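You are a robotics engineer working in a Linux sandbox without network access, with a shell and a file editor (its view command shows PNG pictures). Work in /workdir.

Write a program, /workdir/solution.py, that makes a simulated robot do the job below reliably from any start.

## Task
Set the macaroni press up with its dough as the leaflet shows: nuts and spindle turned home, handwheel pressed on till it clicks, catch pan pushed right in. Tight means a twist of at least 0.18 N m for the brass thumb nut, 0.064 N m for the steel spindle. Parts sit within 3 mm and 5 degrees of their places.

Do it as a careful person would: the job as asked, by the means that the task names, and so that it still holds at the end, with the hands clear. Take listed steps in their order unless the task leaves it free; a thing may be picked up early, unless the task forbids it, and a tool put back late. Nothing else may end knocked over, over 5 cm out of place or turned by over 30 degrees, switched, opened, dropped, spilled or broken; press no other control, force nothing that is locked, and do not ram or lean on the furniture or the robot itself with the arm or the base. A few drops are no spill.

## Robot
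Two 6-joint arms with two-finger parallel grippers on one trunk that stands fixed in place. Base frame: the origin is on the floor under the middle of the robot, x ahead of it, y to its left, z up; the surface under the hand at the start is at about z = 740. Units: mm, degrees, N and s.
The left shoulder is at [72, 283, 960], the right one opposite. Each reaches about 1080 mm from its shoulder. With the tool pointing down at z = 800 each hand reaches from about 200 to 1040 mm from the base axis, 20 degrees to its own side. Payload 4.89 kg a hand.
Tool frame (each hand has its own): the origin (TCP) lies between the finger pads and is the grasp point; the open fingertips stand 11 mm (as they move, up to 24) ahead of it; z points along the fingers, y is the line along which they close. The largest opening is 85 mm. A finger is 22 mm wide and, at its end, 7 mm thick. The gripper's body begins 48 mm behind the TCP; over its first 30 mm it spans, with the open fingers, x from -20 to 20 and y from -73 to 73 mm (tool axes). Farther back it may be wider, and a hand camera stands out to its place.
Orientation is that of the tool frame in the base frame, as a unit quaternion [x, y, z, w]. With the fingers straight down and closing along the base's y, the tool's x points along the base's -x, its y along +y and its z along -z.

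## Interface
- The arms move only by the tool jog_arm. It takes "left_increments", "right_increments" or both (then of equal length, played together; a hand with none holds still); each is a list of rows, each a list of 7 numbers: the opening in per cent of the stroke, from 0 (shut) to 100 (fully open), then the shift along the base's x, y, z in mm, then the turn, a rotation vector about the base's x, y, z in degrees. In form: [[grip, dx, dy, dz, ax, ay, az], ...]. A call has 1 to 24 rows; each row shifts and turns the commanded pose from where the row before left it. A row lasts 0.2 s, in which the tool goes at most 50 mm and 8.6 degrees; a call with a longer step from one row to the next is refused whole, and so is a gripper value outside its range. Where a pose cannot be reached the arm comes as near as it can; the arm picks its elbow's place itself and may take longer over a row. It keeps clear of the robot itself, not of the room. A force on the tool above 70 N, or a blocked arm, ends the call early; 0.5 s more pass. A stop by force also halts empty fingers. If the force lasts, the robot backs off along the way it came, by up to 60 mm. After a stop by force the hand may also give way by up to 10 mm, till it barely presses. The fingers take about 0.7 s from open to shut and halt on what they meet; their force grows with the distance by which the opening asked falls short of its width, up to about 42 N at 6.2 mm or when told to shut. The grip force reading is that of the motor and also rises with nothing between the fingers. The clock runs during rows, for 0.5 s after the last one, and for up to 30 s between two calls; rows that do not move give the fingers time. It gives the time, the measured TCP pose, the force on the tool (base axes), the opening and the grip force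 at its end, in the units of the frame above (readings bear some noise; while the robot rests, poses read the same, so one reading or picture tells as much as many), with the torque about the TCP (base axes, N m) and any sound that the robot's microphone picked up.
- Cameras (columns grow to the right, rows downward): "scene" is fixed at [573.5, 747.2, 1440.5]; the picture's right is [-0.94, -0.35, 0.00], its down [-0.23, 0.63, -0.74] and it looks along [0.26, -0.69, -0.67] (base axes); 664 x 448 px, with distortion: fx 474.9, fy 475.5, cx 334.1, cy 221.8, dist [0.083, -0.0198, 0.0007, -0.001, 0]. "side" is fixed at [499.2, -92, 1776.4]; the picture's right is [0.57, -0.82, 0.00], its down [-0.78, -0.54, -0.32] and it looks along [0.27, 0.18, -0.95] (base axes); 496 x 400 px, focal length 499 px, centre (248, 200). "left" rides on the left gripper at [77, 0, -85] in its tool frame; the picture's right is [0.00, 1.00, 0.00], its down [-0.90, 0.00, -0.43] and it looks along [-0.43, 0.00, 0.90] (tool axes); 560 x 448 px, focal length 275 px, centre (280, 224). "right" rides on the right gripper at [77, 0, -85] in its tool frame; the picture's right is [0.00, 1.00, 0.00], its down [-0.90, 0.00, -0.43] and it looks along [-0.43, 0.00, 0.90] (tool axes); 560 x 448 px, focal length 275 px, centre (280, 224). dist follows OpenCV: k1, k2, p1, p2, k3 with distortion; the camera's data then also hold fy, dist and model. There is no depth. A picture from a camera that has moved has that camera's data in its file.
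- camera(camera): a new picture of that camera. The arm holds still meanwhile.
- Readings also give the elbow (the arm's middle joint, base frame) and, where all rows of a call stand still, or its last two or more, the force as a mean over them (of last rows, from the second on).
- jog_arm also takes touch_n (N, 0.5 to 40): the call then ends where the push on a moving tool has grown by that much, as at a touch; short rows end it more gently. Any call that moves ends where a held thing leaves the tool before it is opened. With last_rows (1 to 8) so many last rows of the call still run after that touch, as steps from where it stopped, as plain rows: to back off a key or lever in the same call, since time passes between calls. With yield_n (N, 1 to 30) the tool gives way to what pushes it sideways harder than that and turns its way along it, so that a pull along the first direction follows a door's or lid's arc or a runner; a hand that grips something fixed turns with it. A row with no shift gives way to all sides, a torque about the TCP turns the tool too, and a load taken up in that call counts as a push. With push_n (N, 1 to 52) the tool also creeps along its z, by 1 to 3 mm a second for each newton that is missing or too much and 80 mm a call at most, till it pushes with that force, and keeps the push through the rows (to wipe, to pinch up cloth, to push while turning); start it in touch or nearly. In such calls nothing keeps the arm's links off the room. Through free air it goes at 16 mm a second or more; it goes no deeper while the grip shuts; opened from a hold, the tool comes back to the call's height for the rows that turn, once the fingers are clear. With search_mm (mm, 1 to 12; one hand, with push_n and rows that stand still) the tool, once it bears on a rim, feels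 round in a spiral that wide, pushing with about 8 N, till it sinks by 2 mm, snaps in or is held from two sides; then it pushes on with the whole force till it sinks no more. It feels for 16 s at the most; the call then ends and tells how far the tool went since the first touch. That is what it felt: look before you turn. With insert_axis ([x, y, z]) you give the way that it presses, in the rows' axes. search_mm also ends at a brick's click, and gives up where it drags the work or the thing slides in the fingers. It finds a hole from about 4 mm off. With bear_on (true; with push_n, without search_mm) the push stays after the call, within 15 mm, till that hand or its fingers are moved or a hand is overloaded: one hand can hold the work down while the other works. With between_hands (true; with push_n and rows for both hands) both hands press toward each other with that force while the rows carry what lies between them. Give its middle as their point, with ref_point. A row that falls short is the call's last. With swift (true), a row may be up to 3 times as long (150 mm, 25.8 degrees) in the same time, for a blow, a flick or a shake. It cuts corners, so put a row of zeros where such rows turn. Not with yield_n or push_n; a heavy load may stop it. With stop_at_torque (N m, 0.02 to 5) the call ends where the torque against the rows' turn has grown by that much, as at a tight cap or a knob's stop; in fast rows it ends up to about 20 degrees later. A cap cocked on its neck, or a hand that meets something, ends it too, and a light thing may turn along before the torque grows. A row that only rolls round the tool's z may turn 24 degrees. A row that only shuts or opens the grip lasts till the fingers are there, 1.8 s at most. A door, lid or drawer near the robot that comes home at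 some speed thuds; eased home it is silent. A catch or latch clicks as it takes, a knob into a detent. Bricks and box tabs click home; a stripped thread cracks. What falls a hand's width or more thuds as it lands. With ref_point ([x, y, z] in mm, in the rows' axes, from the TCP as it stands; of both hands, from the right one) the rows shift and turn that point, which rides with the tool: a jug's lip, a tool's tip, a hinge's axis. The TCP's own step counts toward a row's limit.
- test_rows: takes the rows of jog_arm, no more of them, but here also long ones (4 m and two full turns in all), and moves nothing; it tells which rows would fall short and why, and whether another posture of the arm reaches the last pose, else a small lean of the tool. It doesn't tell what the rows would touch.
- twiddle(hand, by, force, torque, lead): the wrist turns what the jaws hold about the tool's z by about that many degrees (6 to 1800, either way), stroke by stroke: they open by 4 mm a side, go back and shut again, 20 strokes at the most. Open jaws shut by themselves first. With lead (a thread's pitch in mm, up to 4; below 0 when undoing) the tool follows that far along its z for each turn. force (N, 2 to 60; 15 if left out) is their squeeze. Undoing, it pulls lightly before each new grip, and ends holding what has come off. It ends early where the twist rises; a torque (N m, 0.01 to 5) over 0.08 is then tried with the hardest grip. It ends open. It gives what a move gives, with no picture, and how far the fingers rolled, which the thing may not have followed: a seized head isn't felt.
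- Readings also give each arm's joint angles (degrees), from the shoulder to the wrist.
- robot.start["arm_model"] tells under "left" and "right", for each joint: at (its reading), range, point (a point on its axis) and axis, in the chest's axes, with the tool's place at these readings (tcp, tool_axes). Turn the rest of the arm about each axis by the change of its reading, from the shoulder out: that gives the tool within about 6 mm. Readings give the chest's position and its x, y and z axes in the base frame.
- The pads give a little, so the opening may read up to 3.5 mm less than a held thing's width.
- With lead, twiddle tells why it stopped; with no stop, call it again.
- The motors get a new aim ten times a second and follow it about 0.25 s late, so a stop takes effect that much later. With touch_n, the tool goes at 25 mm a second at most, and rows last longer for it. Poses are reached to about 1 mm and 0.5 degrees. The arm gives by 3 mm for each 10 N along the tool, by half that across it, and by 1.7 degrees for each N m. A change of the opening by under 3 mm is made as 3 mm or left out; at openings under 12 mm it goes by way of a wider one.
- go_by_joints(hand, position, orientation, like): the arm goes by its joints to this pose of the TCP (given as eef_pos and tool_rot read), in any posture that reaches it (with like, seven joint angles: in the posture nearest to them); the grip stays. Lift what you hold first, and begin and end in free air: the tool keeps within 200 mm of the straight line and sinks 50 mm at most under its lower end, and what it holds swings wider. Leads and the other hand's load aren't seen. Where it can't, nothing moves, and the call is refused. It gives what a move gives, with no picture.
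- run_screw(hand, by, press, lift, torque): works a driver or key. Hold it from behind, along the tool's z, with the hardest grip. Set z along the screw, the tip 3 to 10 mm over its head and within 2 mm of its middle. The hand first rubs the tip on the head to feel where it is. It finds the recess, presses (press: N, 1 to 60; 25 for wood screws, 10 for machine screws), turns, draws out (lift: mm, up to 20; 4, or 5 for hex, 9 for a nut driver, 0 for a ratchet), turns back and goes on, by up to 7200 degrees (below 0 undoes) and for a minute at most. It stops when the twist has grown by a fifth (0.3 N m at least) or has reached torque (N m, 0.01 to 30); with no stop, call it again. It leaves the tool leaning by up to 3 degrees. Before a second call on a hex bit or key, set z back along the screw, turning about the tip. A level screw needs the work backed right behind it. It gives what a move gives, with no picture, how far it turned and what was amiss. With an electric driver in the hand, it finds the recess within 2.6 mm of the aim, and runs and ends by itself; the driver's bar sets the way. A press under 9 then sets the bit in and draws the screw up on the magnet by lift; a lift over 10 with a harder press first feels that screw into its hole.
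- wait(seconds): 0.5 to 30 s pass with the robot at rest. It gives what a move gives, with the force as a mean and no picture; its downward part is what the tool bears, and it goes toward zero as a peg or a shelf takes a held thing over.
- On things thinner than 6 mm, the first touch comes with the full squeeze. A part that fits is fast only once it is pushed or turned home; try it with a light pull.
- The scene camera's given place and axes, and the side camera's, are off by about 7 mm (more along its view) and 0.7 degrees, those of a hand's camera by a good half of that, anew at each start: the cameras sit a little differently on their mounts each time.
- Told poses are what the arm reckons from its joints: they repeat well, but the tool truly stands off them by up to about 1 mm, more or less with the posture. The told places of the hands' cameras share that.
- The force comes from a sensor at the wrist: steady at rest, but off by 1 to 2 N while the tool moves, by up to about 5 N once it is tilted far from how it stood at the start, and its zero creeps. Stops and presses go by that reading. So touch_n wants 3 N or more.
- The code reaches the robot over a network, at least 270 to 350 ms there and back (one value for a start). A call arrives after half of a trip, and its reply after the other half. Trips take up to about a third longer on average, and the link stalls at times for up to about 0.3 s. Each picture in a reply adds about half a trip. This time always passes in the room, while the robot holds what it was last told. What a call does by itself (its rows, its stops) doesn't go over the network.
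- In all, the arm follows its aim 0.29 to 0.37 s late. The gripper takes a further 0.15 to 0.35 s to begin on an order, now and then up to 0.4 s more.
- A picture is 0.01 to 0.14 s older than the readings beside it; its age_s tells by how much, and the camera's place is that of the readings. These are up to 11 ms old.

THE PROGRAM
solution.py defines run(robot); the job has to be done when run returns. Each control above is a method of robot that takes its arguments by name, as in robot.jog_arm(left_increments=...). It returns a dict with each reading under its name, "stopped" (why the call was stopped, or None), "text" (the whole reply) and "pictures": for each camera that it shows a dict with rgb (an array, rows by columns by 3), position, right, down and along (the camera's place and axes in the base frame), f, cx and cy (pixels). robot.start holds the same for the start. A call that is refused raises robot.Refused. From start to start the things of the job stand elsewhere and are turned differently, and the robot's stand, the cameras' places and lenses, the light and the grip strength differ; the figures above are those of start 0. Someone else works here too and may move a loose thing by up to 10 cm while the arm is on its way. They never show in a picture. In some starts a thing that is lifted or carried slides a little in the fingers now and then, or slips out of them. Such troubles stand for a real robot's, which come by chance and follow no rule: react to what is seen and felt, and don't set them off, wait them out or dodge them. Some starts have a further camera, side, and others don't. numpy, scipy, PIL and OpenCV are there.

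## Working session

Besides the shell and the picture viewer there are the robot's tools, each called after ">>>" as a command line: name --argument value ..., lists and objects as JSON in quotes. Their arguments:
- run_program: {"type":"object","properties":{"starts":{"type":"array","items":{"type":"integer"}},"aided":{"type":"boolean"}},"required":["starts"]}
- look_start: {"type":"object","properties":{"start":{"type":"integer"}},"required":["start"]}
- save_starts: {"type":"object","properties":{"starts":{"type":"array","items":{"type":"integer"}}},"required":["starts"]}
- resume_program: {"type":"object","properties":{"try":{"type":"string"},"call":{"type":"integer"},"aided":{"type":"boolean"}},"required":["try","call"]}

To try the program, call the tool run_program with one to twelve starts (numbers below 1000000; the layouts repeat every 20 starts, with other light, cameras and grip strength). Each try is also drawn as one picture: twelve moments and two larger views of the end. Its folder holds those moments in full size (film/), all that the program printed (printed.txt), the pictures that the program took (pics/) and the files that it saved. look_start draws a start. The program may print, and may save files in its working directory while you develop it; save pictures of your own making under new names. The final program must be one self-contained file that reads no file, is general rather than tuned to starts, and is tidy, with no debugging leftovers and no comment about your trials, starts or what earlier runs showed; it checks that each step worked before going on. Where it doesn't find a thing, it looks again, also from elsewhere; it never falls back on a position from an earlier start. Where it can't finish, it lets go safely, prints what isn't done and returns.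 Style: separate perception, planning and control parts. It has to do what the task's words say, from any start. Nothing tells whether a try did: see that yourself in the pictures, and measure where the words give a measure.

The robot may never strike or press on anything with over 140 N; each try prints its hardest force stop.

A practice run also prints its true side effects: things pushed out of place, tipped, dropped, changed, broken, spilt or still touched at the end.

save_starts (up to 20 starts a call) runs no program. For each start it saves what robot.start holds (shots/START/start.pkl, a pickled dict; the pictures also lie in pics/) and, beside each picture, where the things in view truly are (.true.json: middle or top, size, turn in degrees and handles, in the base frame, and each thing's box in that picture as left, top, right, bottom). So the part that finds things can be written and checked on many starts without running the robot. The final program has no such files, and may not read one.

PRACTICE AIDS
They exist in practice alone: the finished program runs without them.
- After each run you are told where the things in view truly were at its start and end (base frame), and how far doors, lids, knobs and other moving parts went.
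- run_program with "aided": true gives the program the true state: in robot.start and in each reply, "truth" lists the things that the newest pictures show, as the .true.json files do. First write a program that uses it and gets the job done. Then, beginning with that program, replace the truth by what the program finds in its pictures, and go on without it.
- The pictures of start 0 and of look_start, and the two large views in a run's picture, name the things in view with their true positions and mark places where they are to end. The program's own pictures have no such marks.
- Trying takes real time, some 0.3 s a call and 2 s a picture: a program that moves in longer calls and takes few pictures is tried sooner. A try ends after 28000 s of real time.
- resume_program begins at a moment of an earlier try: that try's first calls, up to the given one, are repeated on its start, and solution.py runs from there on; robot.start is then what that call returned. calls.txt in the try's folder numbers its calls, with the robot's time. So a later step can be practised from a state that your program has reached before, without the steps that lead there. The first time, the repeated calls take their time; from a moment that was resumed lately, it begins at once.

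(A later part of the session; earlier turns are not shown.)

```bash
cd /workdir && cat src/a_geometry.py; cat z_debug.py build.sh
```

```text
"""Sets up the macaroni press as its leaflet shows.

The file has four parts: geometry (shapes of the things and of the hand), perception (model edges
fitted to the hand cameras' pictures), planning (choice of grasps that touch nothing else) and
control (arm moves and the steps of the job). Units: mm, degrees, N; poses are in the base frame.
"""
from copy import copy
from dataclasses import dataclass, field
from functools import cached_property
from itertools import product

import cv2
import numpy as np
from scipy.spatial.transform import Rotation

# ======================================================================================
# Geometry
# ======================================================================================

TABLE, BOARD = 740.0, 749.0
LEVELS = np.array([TABLE, BOARD, 753.4, 806.2, 922.0])  # where a part may lie: also on the apron, deck or bridge
UP = np.array([0.0, 0.0, 1.0])


def unit(v):
    v = np.asarray(v, float)
    return v / np.maximum(np.linalg.norm(v, axis=-1, keepdims=True), 1e-9)


def turn(vector):
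    """Rotation matrix of a rotation vector in degrees."""
    return cv2.Rodrigues(np.radians(np.asarray(vector, float)))[0]


def turn_between(start, end):
    """Rotation vector, in degrees, that takes one orientation into another."""
    return Rotation.from_matrix(end @ start.T).as_rotvec(degrees=True)


def wrap(angle, period=360.0):
    return (angle + period / 2) % period - period / 2


def pointing_down(yaw=0.0, lean=0.0):
    """Tool orientation. At yaw 0 the camera is on the robot's side; lean > 0 swings the body over it."""
    return turn(UP * yaw) @ turn([0, -lean, 0]) @ np.diag([-1.0, 1.0, -1.0])


@dataclass
class Pose:
    p: np.ndarray
    R: np.ndarray = field(default_factory=lambda: np.eye(3))

    def __post_init__(self):
        self.p = np.array(self.p, float)

    def __call__(self, points):
        return np.asarray(points, float) @ self.R.T + self.p

    def __matmul__(self, other):
        return Pose(self(other.p), self.R @ other.R)

    def inverse(self):
        return Pose(-self.R.T @ self.p, self.R.T)

    def shifted(self, by):
        return Pose(self.p + by, self.R)

    @property
    def axis(self):
        return self.R[:, 2]

    @property
    def yaw(self):
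        return np.degrees(np.arctan2(self.R[1, 0], self.R[0, 0]))

    @property
    def tilt(self):
        return np.degrees(np.arccos(np.clip(self.R[2, 2], -1, 1)))


class Shape:
    """A body of boxes and round pieces along its z axis, with the edges that show in pictures."""

    def __init__(self, spacing=3.0):
        self.spacing = spacing
        self.boxes, self.rounds, self.outlines = [], [], []
        self.points, self.tangents = np.zeros((0, 3)), np.zeros((0, 3))

    def _add(self, points, tangents):
        self.points = np.vstack([self.points, points])
        self.tangents = np.vstack([self.tangents, np.broadcast_to(tangents, points.shape)])
        return self

    def _stations(self, length):
        count = max(2, int(length / self.spacing))
        return ((np.arange(count) + 0.5) / count)[:, None]

    def line(self, start, end):
        start, end = np.array(start, float), np.array(end, float)
        return self._add(start + self._stations(np.linalg.norm(end - start)) * (end - start), unit(end - start))

    def polygon(self, corners, z):
        for start, end in zip(corners, np.roll(corners, -1, axis=0)):
            self.line([*start, z], [*end, z])
        return self

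    def rectangle(self, x, y, z):
        return self.polygon([(x[0], y[0]), (x[1], y[0]), (x[1], y[1]), (x[0], y[1])], z)

    def circle(self, radius, z, at=(0, 0)):
        angle = 2 * np.pi * self._stations(max(2 * np.pi * radius, 12 * self.spacing))[:, 0]
        cos, sin, zero = np.cos(angle), np.sin(angle), 0 * angle
        return self._add(np.c_[at[0] + radius * cos, at[1] + radius * sin, zero + z], np.c_[-sin, cos, zero])

    def box(self, x, y, z):
        self.boxes.append(np.array([x, y, z], float).T)
        return self

    def round(self, radius, z, at=(0, 0), top_radius=None, rims=(1,), outline=True):
        radii = (radius, radius if top_radius is None else top_radius)
        self.rounds.append((np.array(at, float), radii, z))
        if outline:
            self.outlines.append(self.rounds[-1])
        for end in rims:
            self.circle(radii[end], z[end], at)
        return self

    def core(self, radius, z):
        """A round piece that shows no edges: what stands out beyond rounded rims."""
        return self.round(radius, z, rims=(), outline=False)

    def lowest(self, R):
        """Height of the body's lowest point over its origin, in an orientation."""
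        down = R[2]
        boxes = [np.minimum(low * down, high * down).sum() for low, high in self.boxes]
        rounds = [np.r_[at, h] @ down - r * np.hypot(*down[:2]) for at, radii, z in self.rounds for r, h in zip(radii, z)]
        return min(boxes + rounds)

    def distances(self, points):
        """Distances of points from each piece of the body, a row for a piece; below zero inside it."""
        beyond = [np.abs(points - (low + high) / 2) - (high - low) / 2 for low, high in self.boxes]
        beyond += [np.c_[np.linalg.norm(points[:, :2] - at, axis=1) - max(radii),
                         np.abs(points[:, 2] - np.mean(z)) - (z[1] - z[0]) / 2] for at, radii, z in self.rounds]
        return np.array([np.linalg.norm(np.maximum(by, 0), axis=1) + np.minimum(by.max(1), 0) for by in beyond])

    def hides(self, points, eye, margin=-0.3):
        """Which points the body hides from the eye (all in the body's frame)."""
        ray = eye - points
        ray = np.where(np.abs(ray) < 1e-9, 1e-9, ray)
        hidden = np.zeros(len(points), bool)
        for low, high in self.boxes:
            a, b = (low - margin - points) / ray, (high + margin - points) / ray
            hidden |= np.maximum(np.minimum(a, b).max(1), 0) < np.minimum(np.maximum(a, b).min(1), 1)
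        for at, radii, z in self.rounds:
            a, b = (z[0] - margin - points[:, 2]) / ray[:, 2], (z[1] + margin - points[:, 2]) / ray[:, 2]
            enter, leave = np.maximum(np.minimum(a, b), 0), np.minimum(np.maximum(a, b), 1)
            offset, flat = points[:, :2] - at, ray[:, :2]
            nearest = np.clip(-(offset * flat).sum(1) / (flat * flat).sum(1), enter, leave)
            radius = np.interp(points[:, 2] + nearest * ray[:, 2], z, radii)
            hidden |= (enter < leave) & (np.linalg.norm(offset + nearest[:, None] * flat, axis=1) < radius + margin)
        return hidden

    def edges(self, eye):
        """Points and directions of the edges that show from the eye (in the body's frame)."""
        points, tangents = [self.points], [self.tangents]
        for at, radii, z in self.outlines:
            way = eye[:2] - at
            reach = radii[0] + (radii[1] - radii[0]) * (eye[2] - z[0]) / (z[1] - z[0])
            if np.linalg.norm(way) < abs(reach) + 1:
                continue
            for spread in np.arccos(reach / np.linalg.norm(way)) * np.array([-1, 1]):
                angle = np.arctan2(way[1], way[0]) + spread
                low, high = (np.r_[at + r * np.array([np.cos(angle), np.sin(angle)]), h] for r, h in zip(radii, z))
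                points.append(low + self._stations(z[1] - z[0]) * (high - low))
                tangents.append(np.broadcast_to(unit(high - low), points[-1].shape))
        points, tangents = np.vstack(points), np.vstack(tangents)
        seen = ~self.hides(points, eye)
        return points[seen], tangents[seen]


def finger_reach(width):
    """How far the fingertips stand ahead of the TCP at an opening."""
    return np.sqrt(57.09 ** 2 - (width / 2 - 5) ** 2) - 32.54


def finger_hulls(width):
    """Corner sets, in the tool frame, of convex pieces that cover the fingers and their linkage."""
    tip, y = finger_reach(width), width / 2
    pieces = [(11.5, [(y, tip), (y + 8, tip), (y + 15, tip - 38), (y, tip - 38)]),
              (14.5, [(y - 2, tip - 37), (y + 15, tip - 37), (y + 21, tip - 56), (y - 2, tip - 50)]),
              (20.0, [(y - 2, tip - 38), (y + 12, tip - 44), (19, -90), (6, -80)]),
              (14.0, [(y + 8, tip - 44), (y + 21, tip - 52), (0.13 * width + 62, -72), (0.13 * width + 62, -95),
                      (30, -100)])]
    return [np.array([(x * half, side * across, z) for x in (-1, 1) for across, z in corners])
            for half, corners in pieces for side in (-1, 1)]


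def hand_spheres(width):
    """Rows of x, y, z and radius, in the tool frame, of balls that cover the hand."""
    tip, y, knuckle = finger_reach(width), width / 2, 0.13 * width + 48
    finger = [(x, y + 4, tip - back, 4.2) for x in (-7, 0, 7) for back in (4, 12)]
    for x in (-1, 1):
        finger += [(5 * x, y + 6, tip - 22, 6), (4 * x, y + 7.5, tip - 33, 8), (2 * x, y + 9, tip - 47, 13),
                   (6 * x, (y + 7 + knuckle) / 2, -58, 14), (6 * x, knuckle, -72, 14), (6 * x, knuckle, -88, 14)]
    finger += [(0, 20, -68, 20), (0, 18, -100, 36)]
    body = [(0, 0, -115, 40), (0, 0, -140, 42), (0, 0, -170, 48), (80, 0, -100, 22), (55, 0, -112, 18), (-43, 0, -102, 20)]
    return np.vstack([finger, np.multiply(finger, [1, -1, 1, 1]), body])


def pad_edges():
    """Edges of the fully open finger pads, in the tool frame."""
    shape = Shape(2.5)
    for y in (-1, 1):
        shape.line((11, y * 44.3, -25), (11, y * 44.3, 5)).line((11, y * 49.5, -25), (11, y * 49.5, -3))
        shape.line((11, y * 44.8, -27), (11, y * 49, -27)).line((-6, y * 42.8, 10.4), (6, y * 42.8, 10.4))
        shape.line((-10.85, y * 42.8, -25), (-10.85, y * 42.8, 5))
    return shape


POST = 64.0


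def stand_shape():
    """Origin on the table under the press's axis, x along the posts, the apron toward -y."""
    shape = Shape(4)
    for x, y, z in (((-94.4, 94.4), (-99.4, 59.5), (0, 13.4)), ((-82, 82), (-40.1, 40.1), (56, 66.2))):
        shape.box(x, y, z).rectangle(x, y, z[1])
    shape.circle(39.8, 70).circle(27.4, 70).circle(20.4, 66.3)
    for side in (-1, 1):
        shape.box(sorted((side * 50, side * 76)), (-36, 36), (14, 56))
        shape.round(7.8, (66, 168), at=(side * POST, 0)).round(3.95, (168, 194.6), at=(side * POST, 0))
    return shape


def bridge_shape():
    x, y = (-79.9, 79.9), (-14.8, 14.8)
    shape = Shape(3).box(x, y, (0, 14)).rectangle(x, y, 14.2).rectangle(x, y, 0.5).circle(6.2, 14)
    return shape.circle(4.2, 14, (POST, 0)).circle(4.2, 14, (-POST, 0))


def spindle_shape():
    corners = [turn(UP * angle)[:2, 1] * 12 for angle in range(0, 360, 60)]
    shape = Shape(1.5).core(10.5, (61.3, 75.8)).polygon(corners, 75.8).polygon(corners, 61.3)
    for corner in corners:
        shape.line([*corner, 61.3], [*corner, 75.8])
    return shape.round(5, (75.8, 86.7)).round(5, (0, 61.3), rims=())


def pan_shape():
    """Origin under the middle of the tray, the handle toward -y."""
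    shape = Shape(2.5).box((-33, 33), (-33, 33), (0, 2.5)).box((-7.8, 7.8), (-69.8, -34.7), (7.8, 17.8))
    for wall in ((-34.6, -32.5), (32.5, 34.6)):
        shape.box(wall, (-34.6, 34.6), (0, 18.6)).box((-34.6, 34.6), wall, (0, 18.6))
    for side in turned(360, 90):
        for y, z in ((34.7, 18.6), (32.4, 18.7), (28.8, 2.6)):
            shape.line(side @ [5 - y, y, z], side @ [y - 5, y, z])
    for z in (7.8, 17.8):
        shape.line([-7.8, -37, z], [-7.8, -68, z]).line([7.8, -37, z], [7.8, -68, z])
        shape.line([-6, -69.8, z], [6, -69.8, z])
    return shape


def leaflet_shape():
    """The leaning sheet, with the origin on its lower edge below the red panel and z off its face."""
    return Shape(5).box((-364, 56), (0, 328), (-60, 0)).rectangle((-40.5, 40.5), (15, 81), 0).line(
        (-150, 0, 0), (56, 0, 0))


def ring(radius, z, count=8):
    return np.array([turn(UP * 360 * i / count) @ [radius, 0, z] for i in range(count)])


def lattice(xs, ys, zs):
    return np.stack(np.meshgrid(xs, ys, zs, indexing="ij"), -1).reshape(-1, 3).astype(float)


def turned(period, step, base=np.eye(3)):
    return [turn(UP * yaw) @ base for yaw in np.arange(0, period, step)]


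def tipped(*angles):
    """Orientations of a round part that leans by these angles, to any side."""
    return [R for angle in angles for R in turned(360, 45 if angle < 30 else 20, turn([0, angle, 0]))]


@dataclass(frozen=True)
class Grip:
    """A place where a part can be taken."""
    middle: tuple  # of the faces that the pads bear on
    width: float
    depth: float  # by which the fingertips pass the middle
    spins: range = range(0, 360, 15)  # the yaws of the tool that fit it

    @property
    def level(self):
        """Height of an upright tool's TCP over the part's origin."""
        return self.middle[2] - self.depth + finger_reach(self.width)


@dataclass(eq=False)
class Part:
    name: str
    shape: Shape
    patches: list  # (colour, points that show it), the most telling first
    rests: list  # the orientations in which it is looked for first
    fallen: list = ()  # and those in which it may lie after a fall
    height: float = 0
    grip: Grip = None  # for putting it in
    other_grips: list = ()  # for standing it upright first
    reversible: bool = False


UPRIGHT = [np.eye(3)]
UPSIDE_DOWN = turn([180, 0, 0])
PADS = pad_edges()
HOLDER = Shape().round(17, (0, 30))
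STAND = Part("stand", stand_shape(),
             [("red", lattice([-85, -30, 30, 85], [-90, -60, 52], [13])), ("red", lattice([-45, 45], [-30, 30], [66]))],
             turned(360, 6))
LEAFLET = Part("leaflet", leaflet_shape(),
               [("red", lattice([-33, -15, 15, 33], [22, 35, 74], [0])), ("plain", lattice([-48, 48], [8, 48, 72], [0]))],
               turned(360, 8, turn([55, 0, 0])))
DIE = Part("die", Shape(2).round(26.2, (0.2, 15.1), rims=(0, 1)).core(24, (0, 16)), [("brass", ring(21, 8))],
           UPRIGHT + tipped(20), tipped(45, 70, 90), 16,
           Grip((0, 0, 8), 53, 2), [Grip((0, 0, 8), 53, 7), Grip((0, 0, -1.5), 53, 11)])
BARREL = Part("barrel", Shape(2).round(29.7, (1, 75.3), rims=(0, 1)).circle(26.8, 75.3), [("shade", ring(17, 75))],
              UPRIGHT + tipped(10), tipped(90), 75, Grip((0, 0, 60), 60, 10), [Grip((0, 0, 37), 60, 10)], reversible=True)
DOUGH = Part("dough", Shape(2).round(23.1, (2, 27.5), top_radius=24, rims=(0,))
             .round(24, (27.5, 52.6), top_radius=23.1).core(17, (0, 55)),
             [("dough", np.r_[ring(16, 9, 5), ring(16, 46, 5)])], UPRIGHT + tipped(15) + turned(180, 15, turn([90, 0, 0])),
             [], 55, Grip((0, 0, 41), 47, 8), [Grip((0, 0, 27.5), 48, 8)], reversible=True)
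PLUNGER = Part("plunger", Shape(2).round(25.9, (2, 17), rims=(0, 1)).round(11.7, (17, 28.4)).core(21, (0, 17)),
               [("white", np.r_[ring(20, 14), ring(6, 26, 3)])],
               UPRIGHT + tipped(20), tipped(45, 90, 120, 142) + [UPSIDE_DOWN], 29,
               Grip((0, 0, 23), 24, 4.5), [Grip((0, 0, 9.5), 52, 7)])
BRIDGE = Part("bridge", bridge_shape(), [("red", lattice([-74, -45, -20, 20, 45, 74], [-7, 7], [11]))],
              turned(180, 5), [], 14, Grip((0, 0, 7), 30, 4, range(0, 360, 180)))
NUT = Part("nut", Shape(1.5).round(13.6, (6, 16), rims=(0, 1)).round(8, (0, 6), rims=(0,)).circle(3.8, 16).circle(3.8, 0),
           [("brass", ring(9.5, 11))], UPRIGHT + tipped(25, 50), tipped(90, 155) + [UPSIDE_DOWN], 16,
           Grip((0, 0, 11), 28, 7), [Grip((0, 0, -1.5), 28, 11)])
SPINDLE = Part("spindle", spindle_shape(), [("steel", np.r_[ring(7, 72, 6), [[0, 0, 84]]])],
               turned(60, 15), turned(360, 8, turn([0, 84, 0]) @ turn(UP * 30)), 87,
               Grip((0, 0, 68), 21, 9, range(30, 360, 60)), [Grip((0, 0, 68), 23, 7, range(0, 360, 60))])
HANDWHEEL = Part("handwheel", Shape(2).round(27.6, (17.5, 23.6), rims=(0, 1)).core(22, (20, 26))
                 .round(12, (0, 17.5), rims=(0,)).circle(5, 0),
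                 [("black", np.r_[ring(21, 21), ring(8, 21, 3)])],
                 UPRIGHT + tipped(25, 45), tipped(90, 135, 158) + [UPSIDE_DOWN], 26,
                 Grip((0, 0, 20.5), 56, 9.5), [Grip((0, 0, 2), 24, 8)])
PAN = Part("pan", pan_shape(),
           [("black", lattice([-3, 3], [-44, -53, -62], [13])), ("steel", lattice([-18, 0, 18], [-18, 0, 18], [8]))],
           turned(360, 8), turned(360, 8, UPSIDE_DOWN), 20,
           Grip((0, -55, 13), 16, 6, range(90, 360, 180)), [Grip((0, -55, 1), 16, 11, range(90, 360, 180))])


@dataclass(frozen=True)
class Thread:
    pitch: float
    torque: float  # N m, to which it is tightened
    snug: float  # N m, from which it is turned in small steps
    step: float  # degrees


@dataclass(eq=False)
class Seat:
    """A part's place in the stand's frame, with two heights over it."""
    part: Part
    pose: Pose
    mouth: float = 0  # where the part would meet a rim if it were out of line
    rest: float = 0  # to where it is lowered
    thread: Thread = None

    @property
    def hover(self):
        """How far over its rest the part is lined up."""
        return self.mouth - self.rest + 10

    @property
    def leeway(self):
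        """How far over its rest a part may stop that has gone in."""
        return max(2.2, (self.mouth - self.rest) / 3)


NUT_THREAD, SPINDLE_THREAD = Thread(1.25, 0.26, 0.12, 3), Thread(4, 0.11, 0.07, 1.5)
SEATS = [  # in the leaflet's order
    Seat(DIE, Pose([0, 0, 66]), 4),
    Seat(BARREL, Pose([0, 0, 70]), 12),
    Seat(DOUGH, Pose([0, 0, 82]), 63, 34),
    Seat(PLUNGER, Pose([0, 0, 137]), 8),
    Seat(BRIDGE, Pose([0, 0, 168]), 27),
    Seat(NUT, Pose([POST, 0, 182]), 13, 7, NUT_THREAD),
    Seat(NUT, Pose([-POST, 0, 182]), 13, 7, NUT_THREAD),
    Seat(SPINDLE, Pose([0, 0, 166.5]), 15.5, 13.5, SPINDLE_THREAD),
    Seat(HANDWHEEL, Pose([0, 0, 242]), 11, 2)]
PAN_HOME = Seat(PAN, Pose([0, 0, 14]))


# ---------------------------------------------------------------- development only
import pickle as _pk, traceback as _tb, time as _time
np.set_printoptions(precision=2,suppress=True,linewidth=200)
_LOG=open('log.txt','w'); _PICS=[]; _T=[0.0]; _TRUTH={}
def _log(*a): print(f'{_T[0]:6.1f}',*a,file=_LOG,flush=True)
def _ps(p): return 'None' if p is None else f'{p.p.round(1)} y{p.yaw:.0f} t{p.tilt:.1f}'
def _wrap(owner,name,after):
    f=owner[name] if isinstance(owner,dict) else getattr(owner,name)
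    def g(*a,**k):
        r=f(*a,**k); after(r,*a,**k); return r
    if isinstance(owner,dict): owner[name]=g
    else: setattr(owner,name,g)
def _truth(reply):
    for t in reply.get('truth') or []:
        if 'nut' in t['name']: _TRUTH.setdefault('nut',{})[t['centre'][2]>900,round(t['centre'][0]/40),round(t['centre'][1]/40)]=t
        else: _TRUTH[t['name'].split()[-1]]=t
    _TRUTH['last']=reply.get('truth')
def _tr(name): return [(*map(int,t['centre']),int(t.get('yaw')),int(t.get('tilt'))) for t in _TRUTH.get('last') or [] if t['name'].endswith(name)]
def _jog(r,arm,steps,**o):
    _T[0]=arm.reply.get('time_s',_T[0]); _truth(arm.reply)
    _log(f'  jog {arm.side[0]} n{len(steps)} {o or ""} p{arm.pose.p.round(1)} roll{arm.roll:.0f} w{arm.read("gripper_width")}/{arm.opening:.0f} ff{arm.read("finger_force")} F{arm.read("contact_force")} Mz{arm.read("moment")[2]}',(r or '')[:130],arm.reply.get('heard') or '')
_wrap(Arm,'jog',_jog)
def _look(arm):
    r=arm.robot.camera(camera=arm.side); pic=r['pictures'][arm.side]; _truth(r)
    v=View(pic,arm.camera,arm.read('gripper_width')); v.index=len(_PICS); g=arm.grasp
    _PICS.append(dict(pic,rgb=cv2.imencode('.png',pic['rgb'])[1],side=arm.side,w=float(arm.read('gripper_width')),mount=(arm.camera.mount.p,arm.camera.mount.R),truth=r.get('truth'),
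        stand=arm.scene.stand and (arm.scene.stand.p,arm.scene.stand.R),seated=len(arm.scene.seated),held=g and (g.part.name,g.hold.p,g.hold.R)))
    _log(f' look #{v.index} {arm.side[0]}',(v.tool.p-arm.pose.p).round(1)); return v
Arm.look=_look
G=globals()
_wrap(G,'search',lambda r,views,part,*a,**k:_log(' search',part.name,[v.index for v in views],[f'{s.score:.2f} {_ps(s.pose)}' for s in r[:3]]))
_wrap(G,'examine',lambda r,views,s:_log(' examine',r.part.name,f'{r.score:.2f} ev{evidence(views,r):.0f}',_ps(r.pose),r.middle.round(1),_tr(r.part.name)))
_wrap(G,'calibrate',lambda r,cam,*a:_log(' calibrate',_ps(r[0]),f'{r[1]:.2f}',gap(NOMINAL_MOUNT,cam.mount)*[1,1,1,57,57,57]))
_wrap(G,'held_pose',lambda r,v,part,e,pv,sq:_log(' held',part.name,f'{r[1]:.2f}',gap(e,r[0])*[1,1,1,57,57,57],'at',(v.tool@r[0])([0,0,part.height/2]).round(1),f't{(v.tool@r[0]).tilt:.0f}',_tr(part.name)))
for _n in ('plan_grasp','plan_pan_grasp'):
    _wrap(G,_n,lambda r,*a:_log(' grasp',f'{r[0]:.2f}',r[1] and f'grip {r[1].grip.middle} lean {r[1].lean} spare {r[1].spare} {_ps(r[1].tool)}'))
for _n in ('plan_seating','plan_put_down','plan_pan_push'):
    _wrap(G,_n,lambda r,*a,_n=_n:_log(' '+_n,f'{r[0]:.2f}',_ps(r[1])))
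_wrap(G,'plan_pan_turn',lambda r,*a:_log(' pan turn',r))
_wrap(G,'height_over_seat',lambda r,v,seat,*a:_log(' seat check',seat.part.name,r,_tr(seat.part.name)))
_wrap(G,'on_press',lambda r,v,part,*a:_log(' on press',part.name,r and f'{r.score:.2f} {_ps(r.pose)}'))
_wrap(Job,'follow_stand',lambda r,j,a,v:_log(' stand',_ps(j.scene.stand),'%.2f'%fit([v],STAND.shape,j.scene.stand,six(.1,.01),(1.5,),j.scene.press()[1:]+([(a.grasp.part.shape,v.tool@a.grasp.hold.inverse())] if a.grasp else []))[1]))
_wrap(Job,'pan_pose',lambda r,j:_log(' pan on stand',_ps(r),_tr('pan')))
_wrap(Job,'lower',lambda r,j,a,seat,tool:_log(' lowered',seat.part.name,(a.pose.p-tool.p).round(1),_tr(seat.part.name)))
_wrap(Screwing,'_turn',lambda r,s,*a,**k:_log(f' screw height {s.height:.1f} twist {s.arm.read("moment")[2]-s.zero:.2f}',_tr('nut' if s.thread.pitch<2 else 'spindle')))
_print=print
def print(*a,**k):
    if 'file' not in k:
        _log('==',*a)
        if str(a[0]).endswith('done'): return
    _print(*a,**k)
_run=run
def run(robot):
    try: _run(robot)
    except Exception: _log(_tb.format_exc()); _print(_tb.format_exc()[-600:])
    finally: _log('END'); _pk.dump(_PICS,open('pics.pkl','wb'))
#!/bin/bash
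cd /workdir; cat src/[a-z]_*.py > solution.py
[ "$1" = final ] || cat z_debug.py >> solution.py
[ -n "$2" ] && cat $2 >> solution.py
python -m py_compile solution.py && echo built $(wc -l < solution.py)
```

```bash
cd /workdir && cat src/b_perception.py
```

```text
# ======================================================================================
# Perception
# ======================================================================================

SEEN = 0.42  # the score from which a sighting is believed
GUESSED = 1.0  # the score of a place where a part was let go or lost: it is looked for there first
NOMINAL_MOUNT = Pose([77.1, 0.0, -85.15], turn([0, -25.52, 0]) @ turn([0, 0, 90]))

# Ranges of log(green), log(red / green) and log(green / blue), each less that of the table.
COLOURS = dict(
    table=((-0.9, 0.2), (-0.06, 0.09), (-0.1, 0.12)),
    wood=((-0.9, 0.15), (0.09, 0.35), (0.2, 0.6)),
    plain=((-0.9, 0.5), (-0.1, 0.2), (-0.2, 0.25)),
    white=((-0.2, 0.5), (-0.12, 0.05), (-0.2, 0.02)),
    dough=((-0.35, 0.3), (-0.06, 0.115), (0.13, 0.6)),
    shaded_dough=((-1.1, 0.3), (0, 0.3), (0.25, 0.7)),
    brass=((-1.6, 0.4), (-0.15, 0.8), (0.68, 3)),
    red=((-3, 0), (0.5, 2), (-0.2, 0.55)),
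    black=((-3, -0.7), (-0.2, 0.3), (-0.3, 0.2)),
    shade=((-4, -0.55), (-0.1, 0.5), (-0.2, 0.7)),
    steel=((-1.1, -0.12), (-0.1, 0.3), (-0.15, 0.24)))


class Camera:
    """A hand camera: where it sits on the tool, as far as that is known."""

    def __init__(self):
        self.mount = NOMINAL_MOUNT


def told_tool_pose(picture):
    axes = np.column_stack([picture["right"], picture["down"], picture["along"]])
    return Pose(picture["position"], Rotation.from_matrix(axes).as_matrix()) @ NOMINAL_MOUNT.inverse()


class View:
    """A picture with the tool pose that it was taken from."""

    def __init__(self, picture, camera, width):
        self.camera = camera
        self.tool = told_tool_pose(picture)
        self.f, self.centre = picture["f"], np.array([picture["cx"], picture["cy"]]) - 0.5
        self.rgb = picture["rgb"]
        self.image = cv2.GaussianBlur(self.rgb.astype(np.float32), (0, 0), 0.6)
        self.free = self._unhidden_by_hand(width)
        self._colours = {}

    @property
    def eye(self):
        return self.tool @ self.camera.mount

    def _unhidden_by_hand(self, width):
        hand = np.zeros(self.rgb.shape[:2], np.uint8)
        for corners in finger_hulls(width):
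            ahead = self.camera.mount.inverse()(corners)
            pixels = ahead[:, :2] / np.maximum(ahead[:, 2:], 5) * self.f + self.centre
            cv2.fillConvexPoly(hand, cv2.convexHull(pixels.astype(np.int32)), 1)
        hand[-55:] = hand[0] = hand[:, 0] = hand[:, -1] = 1
        return cv2.dilate(hand, np.ones((9, 9), np.uint8)) == 0

    @cached_property
    def _tones(self):
        red, green, blue = np.log(self.image + 8).transpose(2, 0, 1)
        tones = np.stack([green, red - green, green - blue], -1)
        pale = self.free & (green > 4.35) & (red > blue) & (tones[..., 1] < 0.22) & (tones[..., 2] < 0.33)
        return tones - np.median(tones[pale if pale.any() else self.free], axis=0)

    def colour(self, name):
        """How well each pixel has a colour, from 0 to 1."""
        if name not in self._colours:
            low, high = np.array(COLOURS[name]).T
            inside = np.minimum(self._tones - low, high - self._tones) / [0.12, 0.04, 0.04]
            self._colours[name] = np.clip(0.5 + inside, 0, 1).prod(2).astype(np.float32)
        return self._colours[name]

    @cached_property
    def grain(self):
        """Cosine and sine of twice the direction across the nearby edge, fading where there is none."""
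        du, dv = (cv2.Sobel(self.image, cv2.CV_32F, *order, scale=1 / 8) for order in ((1, 0), (0, 1)))
        uu, vv, uv = (cv2.GaussianBlur(product.sum(2), (0, 0), 1.3) for product in (du * du, dv * dv, du * dv))
        return np.stack([uu - vv, 2 * uv], -1) / (uu + vv + 40)[..., None]

    def hint(self, name):
        """Where a thing of this colour may be: the colour close by and an edge not far off."""
        edge = cv2.dilate((np.linalg.norm(self.grain, axis=2) > 0.5) * self.free.view(np.uint8), np.ones((61, 61)))
        return cv2.dilate(self.colour(name) * self.free, np.ones((9, 9))) * edge

    def project(self, points):
        ahead = self.eye.inverse()(points)
        return ahead[..., :2] / np.maximum(ahead[..., 2:], 1) * self.f + self.centre

    def shows(self, pixels):
        size = np.array(self.free.shape[::-1])
        index = np.clip(np.rint(pixels), 0, size - 1).astype(int)
        return self.free[index[..., 1], index[..., 0]]

    def sample(self, pixels, image=None):
        """Interpolated values at a two-dimensional array of pixels."""
        return np.concatenate([cv2.remap(self.image if image is None else image, rows.astype(np.float32), None,
                                         cv2.INTER_LINEAR, borderMode=cv2.BORDER_REPLICATE)
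                               for rows in np.array_split(pixels, 1 + len(pixels) // 30000)])

    def uncovered(self, points, covers):
        """Which points none of the placed shapes hides."""
        return ~np.any([shape.hides(at.inverse()(points), at.inverse()(self.eye.p), margin=1.0) for shape, at in covers], axis=0)


def expected_edges(view, shape, pose, covers=()):
    """Edge points of a placed shape that a view should show, their pixels and the edges' normals there."""
    points, tangents = shape.edges(pose.inverse()(view.eye.p))
    points, tangents = pose(points), tangents @ pose.R.T
    pixels = view.project(points)
    seen = (view.shows(pixels) | (shape is PADS)) & view.uncovered(points, covers)
    along = unit(view.project(points + 0.5 * tangents) - pixels)
    return points[seen], pixels[seen], np.c_[-along[:, 1], along[:, 0]][seen]


def nearest_edges(view, pixels, normals, reach):
    """Looks along each normal for the picture's edge; gives its offset in pixels and how clear it is."""
    if not len(pixels):
        return np.zeros(0), np.zeros(0)
    steps = np.arange(-np.ceil(reach) - 2, np.ceil(reach) + 2.1, 0.5)
    line = pixels[:, None] + steps[None, :, None] * normals[:, None]
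    aside = np.c_[normals[:, 1], -normals[:, 0]][:, None]
    profile = sum(view.sample(line + shift * aside) for shift in (-1, 0, 1)) / 3
    slope = np.linalg.norm(profile[:, 2:] - profile[:, :-2], axis=2)
    before, here, after, steps = slope[:, :-2], slope[:, 1:-1], slope[:, 2:], steps[2:-2]
    merit = np.sqrt(here) * np.exp(-(steps / reach) ** 2) * (here >= before) * (here > after)
    rows, best = np.arange(len(pixels)), merit.argmax(1)
    before, here, after = before[rows, best], here[rows, best], after[rows, best]
    offset = steps[best] + 0.25 * (before - after) / np.minimum(before - 2 * here + after, -1e-6)
    clear = np.where(merit[rows, best] > 0, here ** 2 / (here ** 2 + 8.0 ** 2), 0)
    return np.where(clear > 0, offset, 0), clear


def edge_equations(view, shape, pose, reach, covers=()):
    """One row an edge point: how it moves with the pose (6), with the mount (6), its offset and its clarity."""
    points, pixels, normals = expected_edges(view, shape, pose, covers)
    eye = view.eye
    ahead = eye.inverse()(points)
    pull = np.c_[normals, -(normals * ahead[:, :2]).sum(1) / ahead[:, 2]] * view.f / ahead[:, 2:] @ eye.R.T
    by_pose = np.c_[pull, np.cross(points - pose.p, pull)] * (shape is not PADS)
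    by_mount = -np.c_[pull @ view.tool.R, np.cross(points - eye.p, pull) @ view.tool.R]
    return np.column_stack([by_pose, by_mount, *nearest_edges(view, pixels, normals, reach)])


def robust_step(equations, reach, strayed, slack):
    """Least-squares step that ignores stray edges and is drawn back to the first guess."""
    jacobian, offset, clear = equations[:, :len(slack)], equations[:, -2], equations[:, -1]
    stiffness, step = 1 / slack ** 2, np.zeros(len(slack))
    for scale in (0.6 * reach, 0.4 * reach, 0.3 * reach):
        weight = clear / (1 + ((offset - jacobian @ step) / scale) ** 2) / max(1, reach / 2) ** 2
        step = np.linalg.solve(jacobian.T * weight @ jacobian + np.diag(stiffness),
                               jacobian.T @ (weight * offset) - stiffness * strayed)
    return step


def six(shift, degrees):
    return np.r_[np.broadcast_to(shift, 3), np.radians(np.broadcast_to(degrees, 3))]


def gap(start, end):
    return six(end.p - start.p, turn_between(start.R, end.R))


def stepped(pose, step):
    return Pose(pose.p + step[:3], turn(np.degrees(step[3:])) @ pose.R)


def fit(views, shape, guess, slack, reaches=(6, 4, 3, 2, 2, 1.5, 1.5), covers=()):
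    """Moves a shape until its edges lie on those of the pictures; gives the pose and the share of edges found."""
    pose, support = guess, 0.0
    for reach in reaches:
        equations = np.vstack([edge_equations(view, shape, pose, reach, covers) for view in views])
        if len(equations) < 8:
            return guess, 0.0
        support = np.mean(equations[:, -1] * np.exp(-equations[:, -2] ** 2 / 2))
        pose = stepped(pose, robust_step(equations, reach, gap(guess, pose), slack))
    return pose, support


def calibrate(camera, views, guess, covers=()):
    """Fits the camera's mount and the stand's pose to views of the stand taken with open fingers."""
    pose, slack = guess, np.r_[six([10, 10, 0.3], [0.02, 0.02, 5]), six(2, 0.15)]
    for i, reach in enumerate((12, 10, 8, 6, 4, 3, 2, 4, 3, 2, 1.5, 1.5)):
        equations = [edge_equations(view, STAND.shape, pose, reach, covers) for view in views]
        if i > 6:
            equations += [edge_equations(view, PADS, view.tool, reach) for view in views]
        step = robust_step(np.vstack(equations), reach,
                           np.r_[gap(guess, pose), gap(NOMINAL_MOUNT, camera.mount)], slack)
        pose, camera.mount = stepped(pose, step[:6]), stepped(camera.mount, step[6:])
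    return fit(views, STAND.shape, pose, slack[:6], (1.5,), covers)


@dataclass
class Sighting:
    part: Part
    pose: Pose
    score: float

    @property
    def middle(self):
        return self.pose([0, 0, self.part.height / 2])


def seen_mean(views, points, value):
    """Mean of value(view, pixels) over the points of each row and the views that show them."""
    total = count = 0
    for view in views:
        pixels = view.project(points)
        seen = view.shows(pixels)
        total, count = total + (value(view, pixels) * seen).sum(1), count + seen.sum(1)
    return total / np.maximum(count, 0.8 * points.shape[1])


def has_colour(views, points, name):
    return seen_mean(views, points, lambda view, pixels: view.sample(pixels, view.colour(name)))


def colour_match(views, part, origins, R):
    return np.min([has_colour(views, origins[:, None] + points @ R.T, name) for name, points in part.patches], axis=0)


def edge_match(views, part, origins, R, count):
    """Rough agreement of the part's upper edges with the pictures, for many places at once."""
    points, tangents = part.shape.edges(R[2] * 1e4 + 1)
    chosen = np.linspace(0, len(points) - 1, count).astype(int)
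    points, tangents = origins[:, None] + points[chosen] @ R.T, tangents[chosen] @ R.T

    def agreement(view, pixels):
        du, dv = unit(view.project(points + tangents) - pixels).transpose(2, 0, 1)
        grain = view.sample(pixels, view.grain)
        return grain[..., 0] * (dv * dv - du * du) - grain[..., 1] * 2 * du * dv

    return seen_mean(views, points, agreement)


def likely_poses(views, part, cells, rests, count):
    """The best poses of a part that rests with its most telling patch over one of the cells."""
    name, patch = part.patches[0]
    hints = [(view, view.hint(name)) for view in views]
    found, hinted = [], {}
    for R in rests:
        anchor = R @ patch.mean(0)
        lift = 0 if part is LEAFLET else -part.shape.lowest(R)
        height = round(lift + anchor[2])
        if height not in hinted:
            above = cells[:, None] + UP * height
            hinted[height] = cells[np.max([view.sample(view.project(above), hint)[:, 0] for view, hint in hints], 0) > 0.5]
        origins = hinted[height] + [-anchor[0], -anchor[1], lift]
        if not len(origins):
            continue
        colour = np.sqrt(colour_match(views, part, origins, R))
        best = np.flatnonzero(colour > 0.55)
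        for samples, keep in ((11, 400), (40, 40)):
            score = colour[best] * edge_match(views, part, origins[best], R, samples) if len(best) else np.zeros(0)
            best, score = best[np.argsort(-score)[:keep]], np.sort(score)[::-1]
        found += [Sighting(part, Pose(origin, R), value) for origin, value in zip(origins[best], score)]
    kept = []
    for sighting in sorted(found, key=lambda s: -s.score):
        rivals = [other for other in kept if np.linalg.norm(other.middle - sighting.middle) < 20]
        if len(rivals) < 3 and not any(np.allclose(other.pose.R, sighting.pose.R) for other in rivals):
            kept.append(sighting)
            if len(kept) == count:
                break
    return [sighting.pose for sighting in kept]


def refine(views, part, guess, slack, reaches=(5, 4, 3, 2, 2, 1.5, 1.5)):
    pose, support = fit(views, part.shape, guess, slack, reaches)
    return Sighting(part, pose, support * np.sqrt(colour_match(views, part, pose.p[None], pose.R)[0]))


def search(views, part, cells, rests=None, count=6):
    """Sightings of a part over the cells, one for each place, the best first."""
    slack = six([6, 6, 0.3], [0.02, 0.02, 5]) if part in (STAND, LEAFLET) else six(4, 8)
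    guesses = likely_poses(views, part, cells, part.rests if rests is None else rests, count)
    kept = []
    for sighting in sorted((refine(views, part, guess, slack) for guess in guesses), key=lambda s: -s.score):
        if all(np.linalg.norm(other.middle - sighting.middle) > 20 for other in kept):
            kept.append(sighting)
    return kept


def levelled(R):
    """The nearest orientation with the axis straight up or down."""
    axis = R[:, 2] * np.sign(R[2, 2])
    return turn(unit(np.cross(axis, UP)) * np.degrees(np.arccos(min(axis[2], 1)))) @ R


def examine(views, rough):
    """Settles from close views how a part rests: flat on the table or a board, or else leaning."""
    part, flat = rough.part, levelled(rough.pose.R)
    top = np.r_[rough.pose([0, 0, 0.8 * part.height])[:2], 0]

    def resting(R, ground):
        return Pose(top - R[:, 2] * [1, 1, 0] * 0.8 * part.height + UP * (ground - part.shape.lowest(R)), R)

    level = [refine(views, part, resting(flat, z), six([4, 4, 0.2], [0.01, 0.01, 8])) for z in (BOARD, TABLE)]
    guesses = [rough.pose] + [resting(turn(axis[:, 0] * 11) @ flat, TABLE) for axis in turned(360, 90, flat)]
    leaning = [refine(views, part, guess, six(4, 8)) for guess in guesses]
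    for seen in leaning:
        astray = np.abs(LEVELS - seen.pose.p[2] - part.shape.lowest(seen.pose.R)).min()
        seen.score *= np.exp(-max(0, astray / 10 - 0.2) ** 2)
    level, leaning = (max(sightings, key=lambda seen: seen.score) for sightings in (level, leaning))
    return leaning if leaning.score > level.score + 0.07 else level


def evidence(views, seen):
    """Edges found less edges missed: unlike the score, it favours a pose that explains more of the picture."""
    return (seen.score - 0.35) * sum(len(expected_edges(view, seen.part.shape, seen.pose)[0]) for view in views)


def recognise(views, part, cells):
    """The best sighting of a part in close views, whichever way up it lies; None if there is none."""
    found = [examine(views, rough) for rests in (part.rests, part.fallen)
             for rough in search(views, part, cells, rests)[:1] if rough.score > SEEN]
    return max((seen for seen in found if seen.score > SEEN), default=None,
               key=lambda seen: evidence(views, seen) * (1.1 if seen.pose.tilt < 60 else 1))


def held_pose(view, part, expected, pivot, squeeze):
    """A held part's pose in the tool frame, squeezed as it is: it may have slid between the pads or swung."""
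    view = copy(view)
    view.tool = Pose(np.zeros(3), np.diag([1, squeeze, 1]))

    def best_fit(moves, slack, reaches):
        guesses = [Pose(pivot + UP * slide, turn([0, swing, 0])) @ expected.shifted(-pivot) for slide, swing in moves]
        return max((fit([view], part.shape, guess, slack, reaches) for guess in guesses), key=lambda fitted: fitted[1])

    unmoved = expected, best_fit([(0, 0)], six([0.4, 0.3, 0.4], 0.3), (2, 1.5, 1.5))[1]
    slid = best_fit([(2, 0), (6, 0), (10, 0)], six([0.4, 0.3, 3], 0.3), (4, 3, 2, 1.5, 1.5))
    swung = best_fit([(0, 0), (5, 0), (0, -9), (0, 9)], six([2, 0.3, 3], [0.3, 4, 0.3]), (7, 5, 3, 2, 1.5, 1.5))
    return max(((0, unmoved), (0.1, slid), (0.22, swung)), key=lambda case: case[1][1] - case[0])[1]


def on_press(views, part, guesses, slack, covers):
    """The best sighting near one of the guesses of a part that the press may largely hide; None if there is none."""
    name, patch = part.patches[0]
    found = []
    for guess in guesses:
        pose, support = fit(views, part.shape, guess, slack, (4, 3, 2, 1.5, 1.5), covers)
        patches = [(view, pose(patch)[view.uncovered(pose(patch), covers)]) for view in views]
        colour = max((has_colour([view], points[None], name)[0] for view, points in patches if len(points)), default=0)
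        found.append(Sighting(part, pose, support * (1 if part is BARREL else np.sqrt(colour))))
    return max((seen for seen in found if seen.score > SEEN), key=lambda seen: seen.score, default=None)


def height_over_seat(view, seat, stand, covers):
    """How high a part stands over its seat; None if it is not in line with it."""
    home = stand @ seat.pose
    if seat.part is DOUGH:
        return 0 if has_colour([view], home(ring(10, DOUGH.height))[None], "shaded_dough")[0] > 0.6 else None
    guesses = [home @ Pose(UP * height, R) for height in np.arange(0, seat.mouth + 3, 4)
               for R in (SPINDLE.rests if seat.part is SPINDLE else UPRIGHT)]
    seen = on_press([view], seat.part, guesses, six([1, 1, 3], [3, 3, 6]), covers)
    if seen and np.linalg.norm((seen.pose.p - home.p)[:2]) < 4:
        return seen.pose.p[2] - home.p[2]
    return None


def pan_between_rails(views, stand, covers):
    """The pan's pose in the stand's frame; None if it does not lie in its track."""
    guesses = [stand @ PAN_HOME.pose.shifted([0, -way, 0]) for way in range(0, 72, 6)]
    seen = on_press(views, PAN, guesses, six([2, 4, 1], [1, 1, 3]), covers)
    pose = seen and stand.inverse() @ seen.pose
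    return pose if seen and abs(pose.p[0]) < 4 and abs(pose.yaw) < 7 and pose.tilt < 6 else None
```

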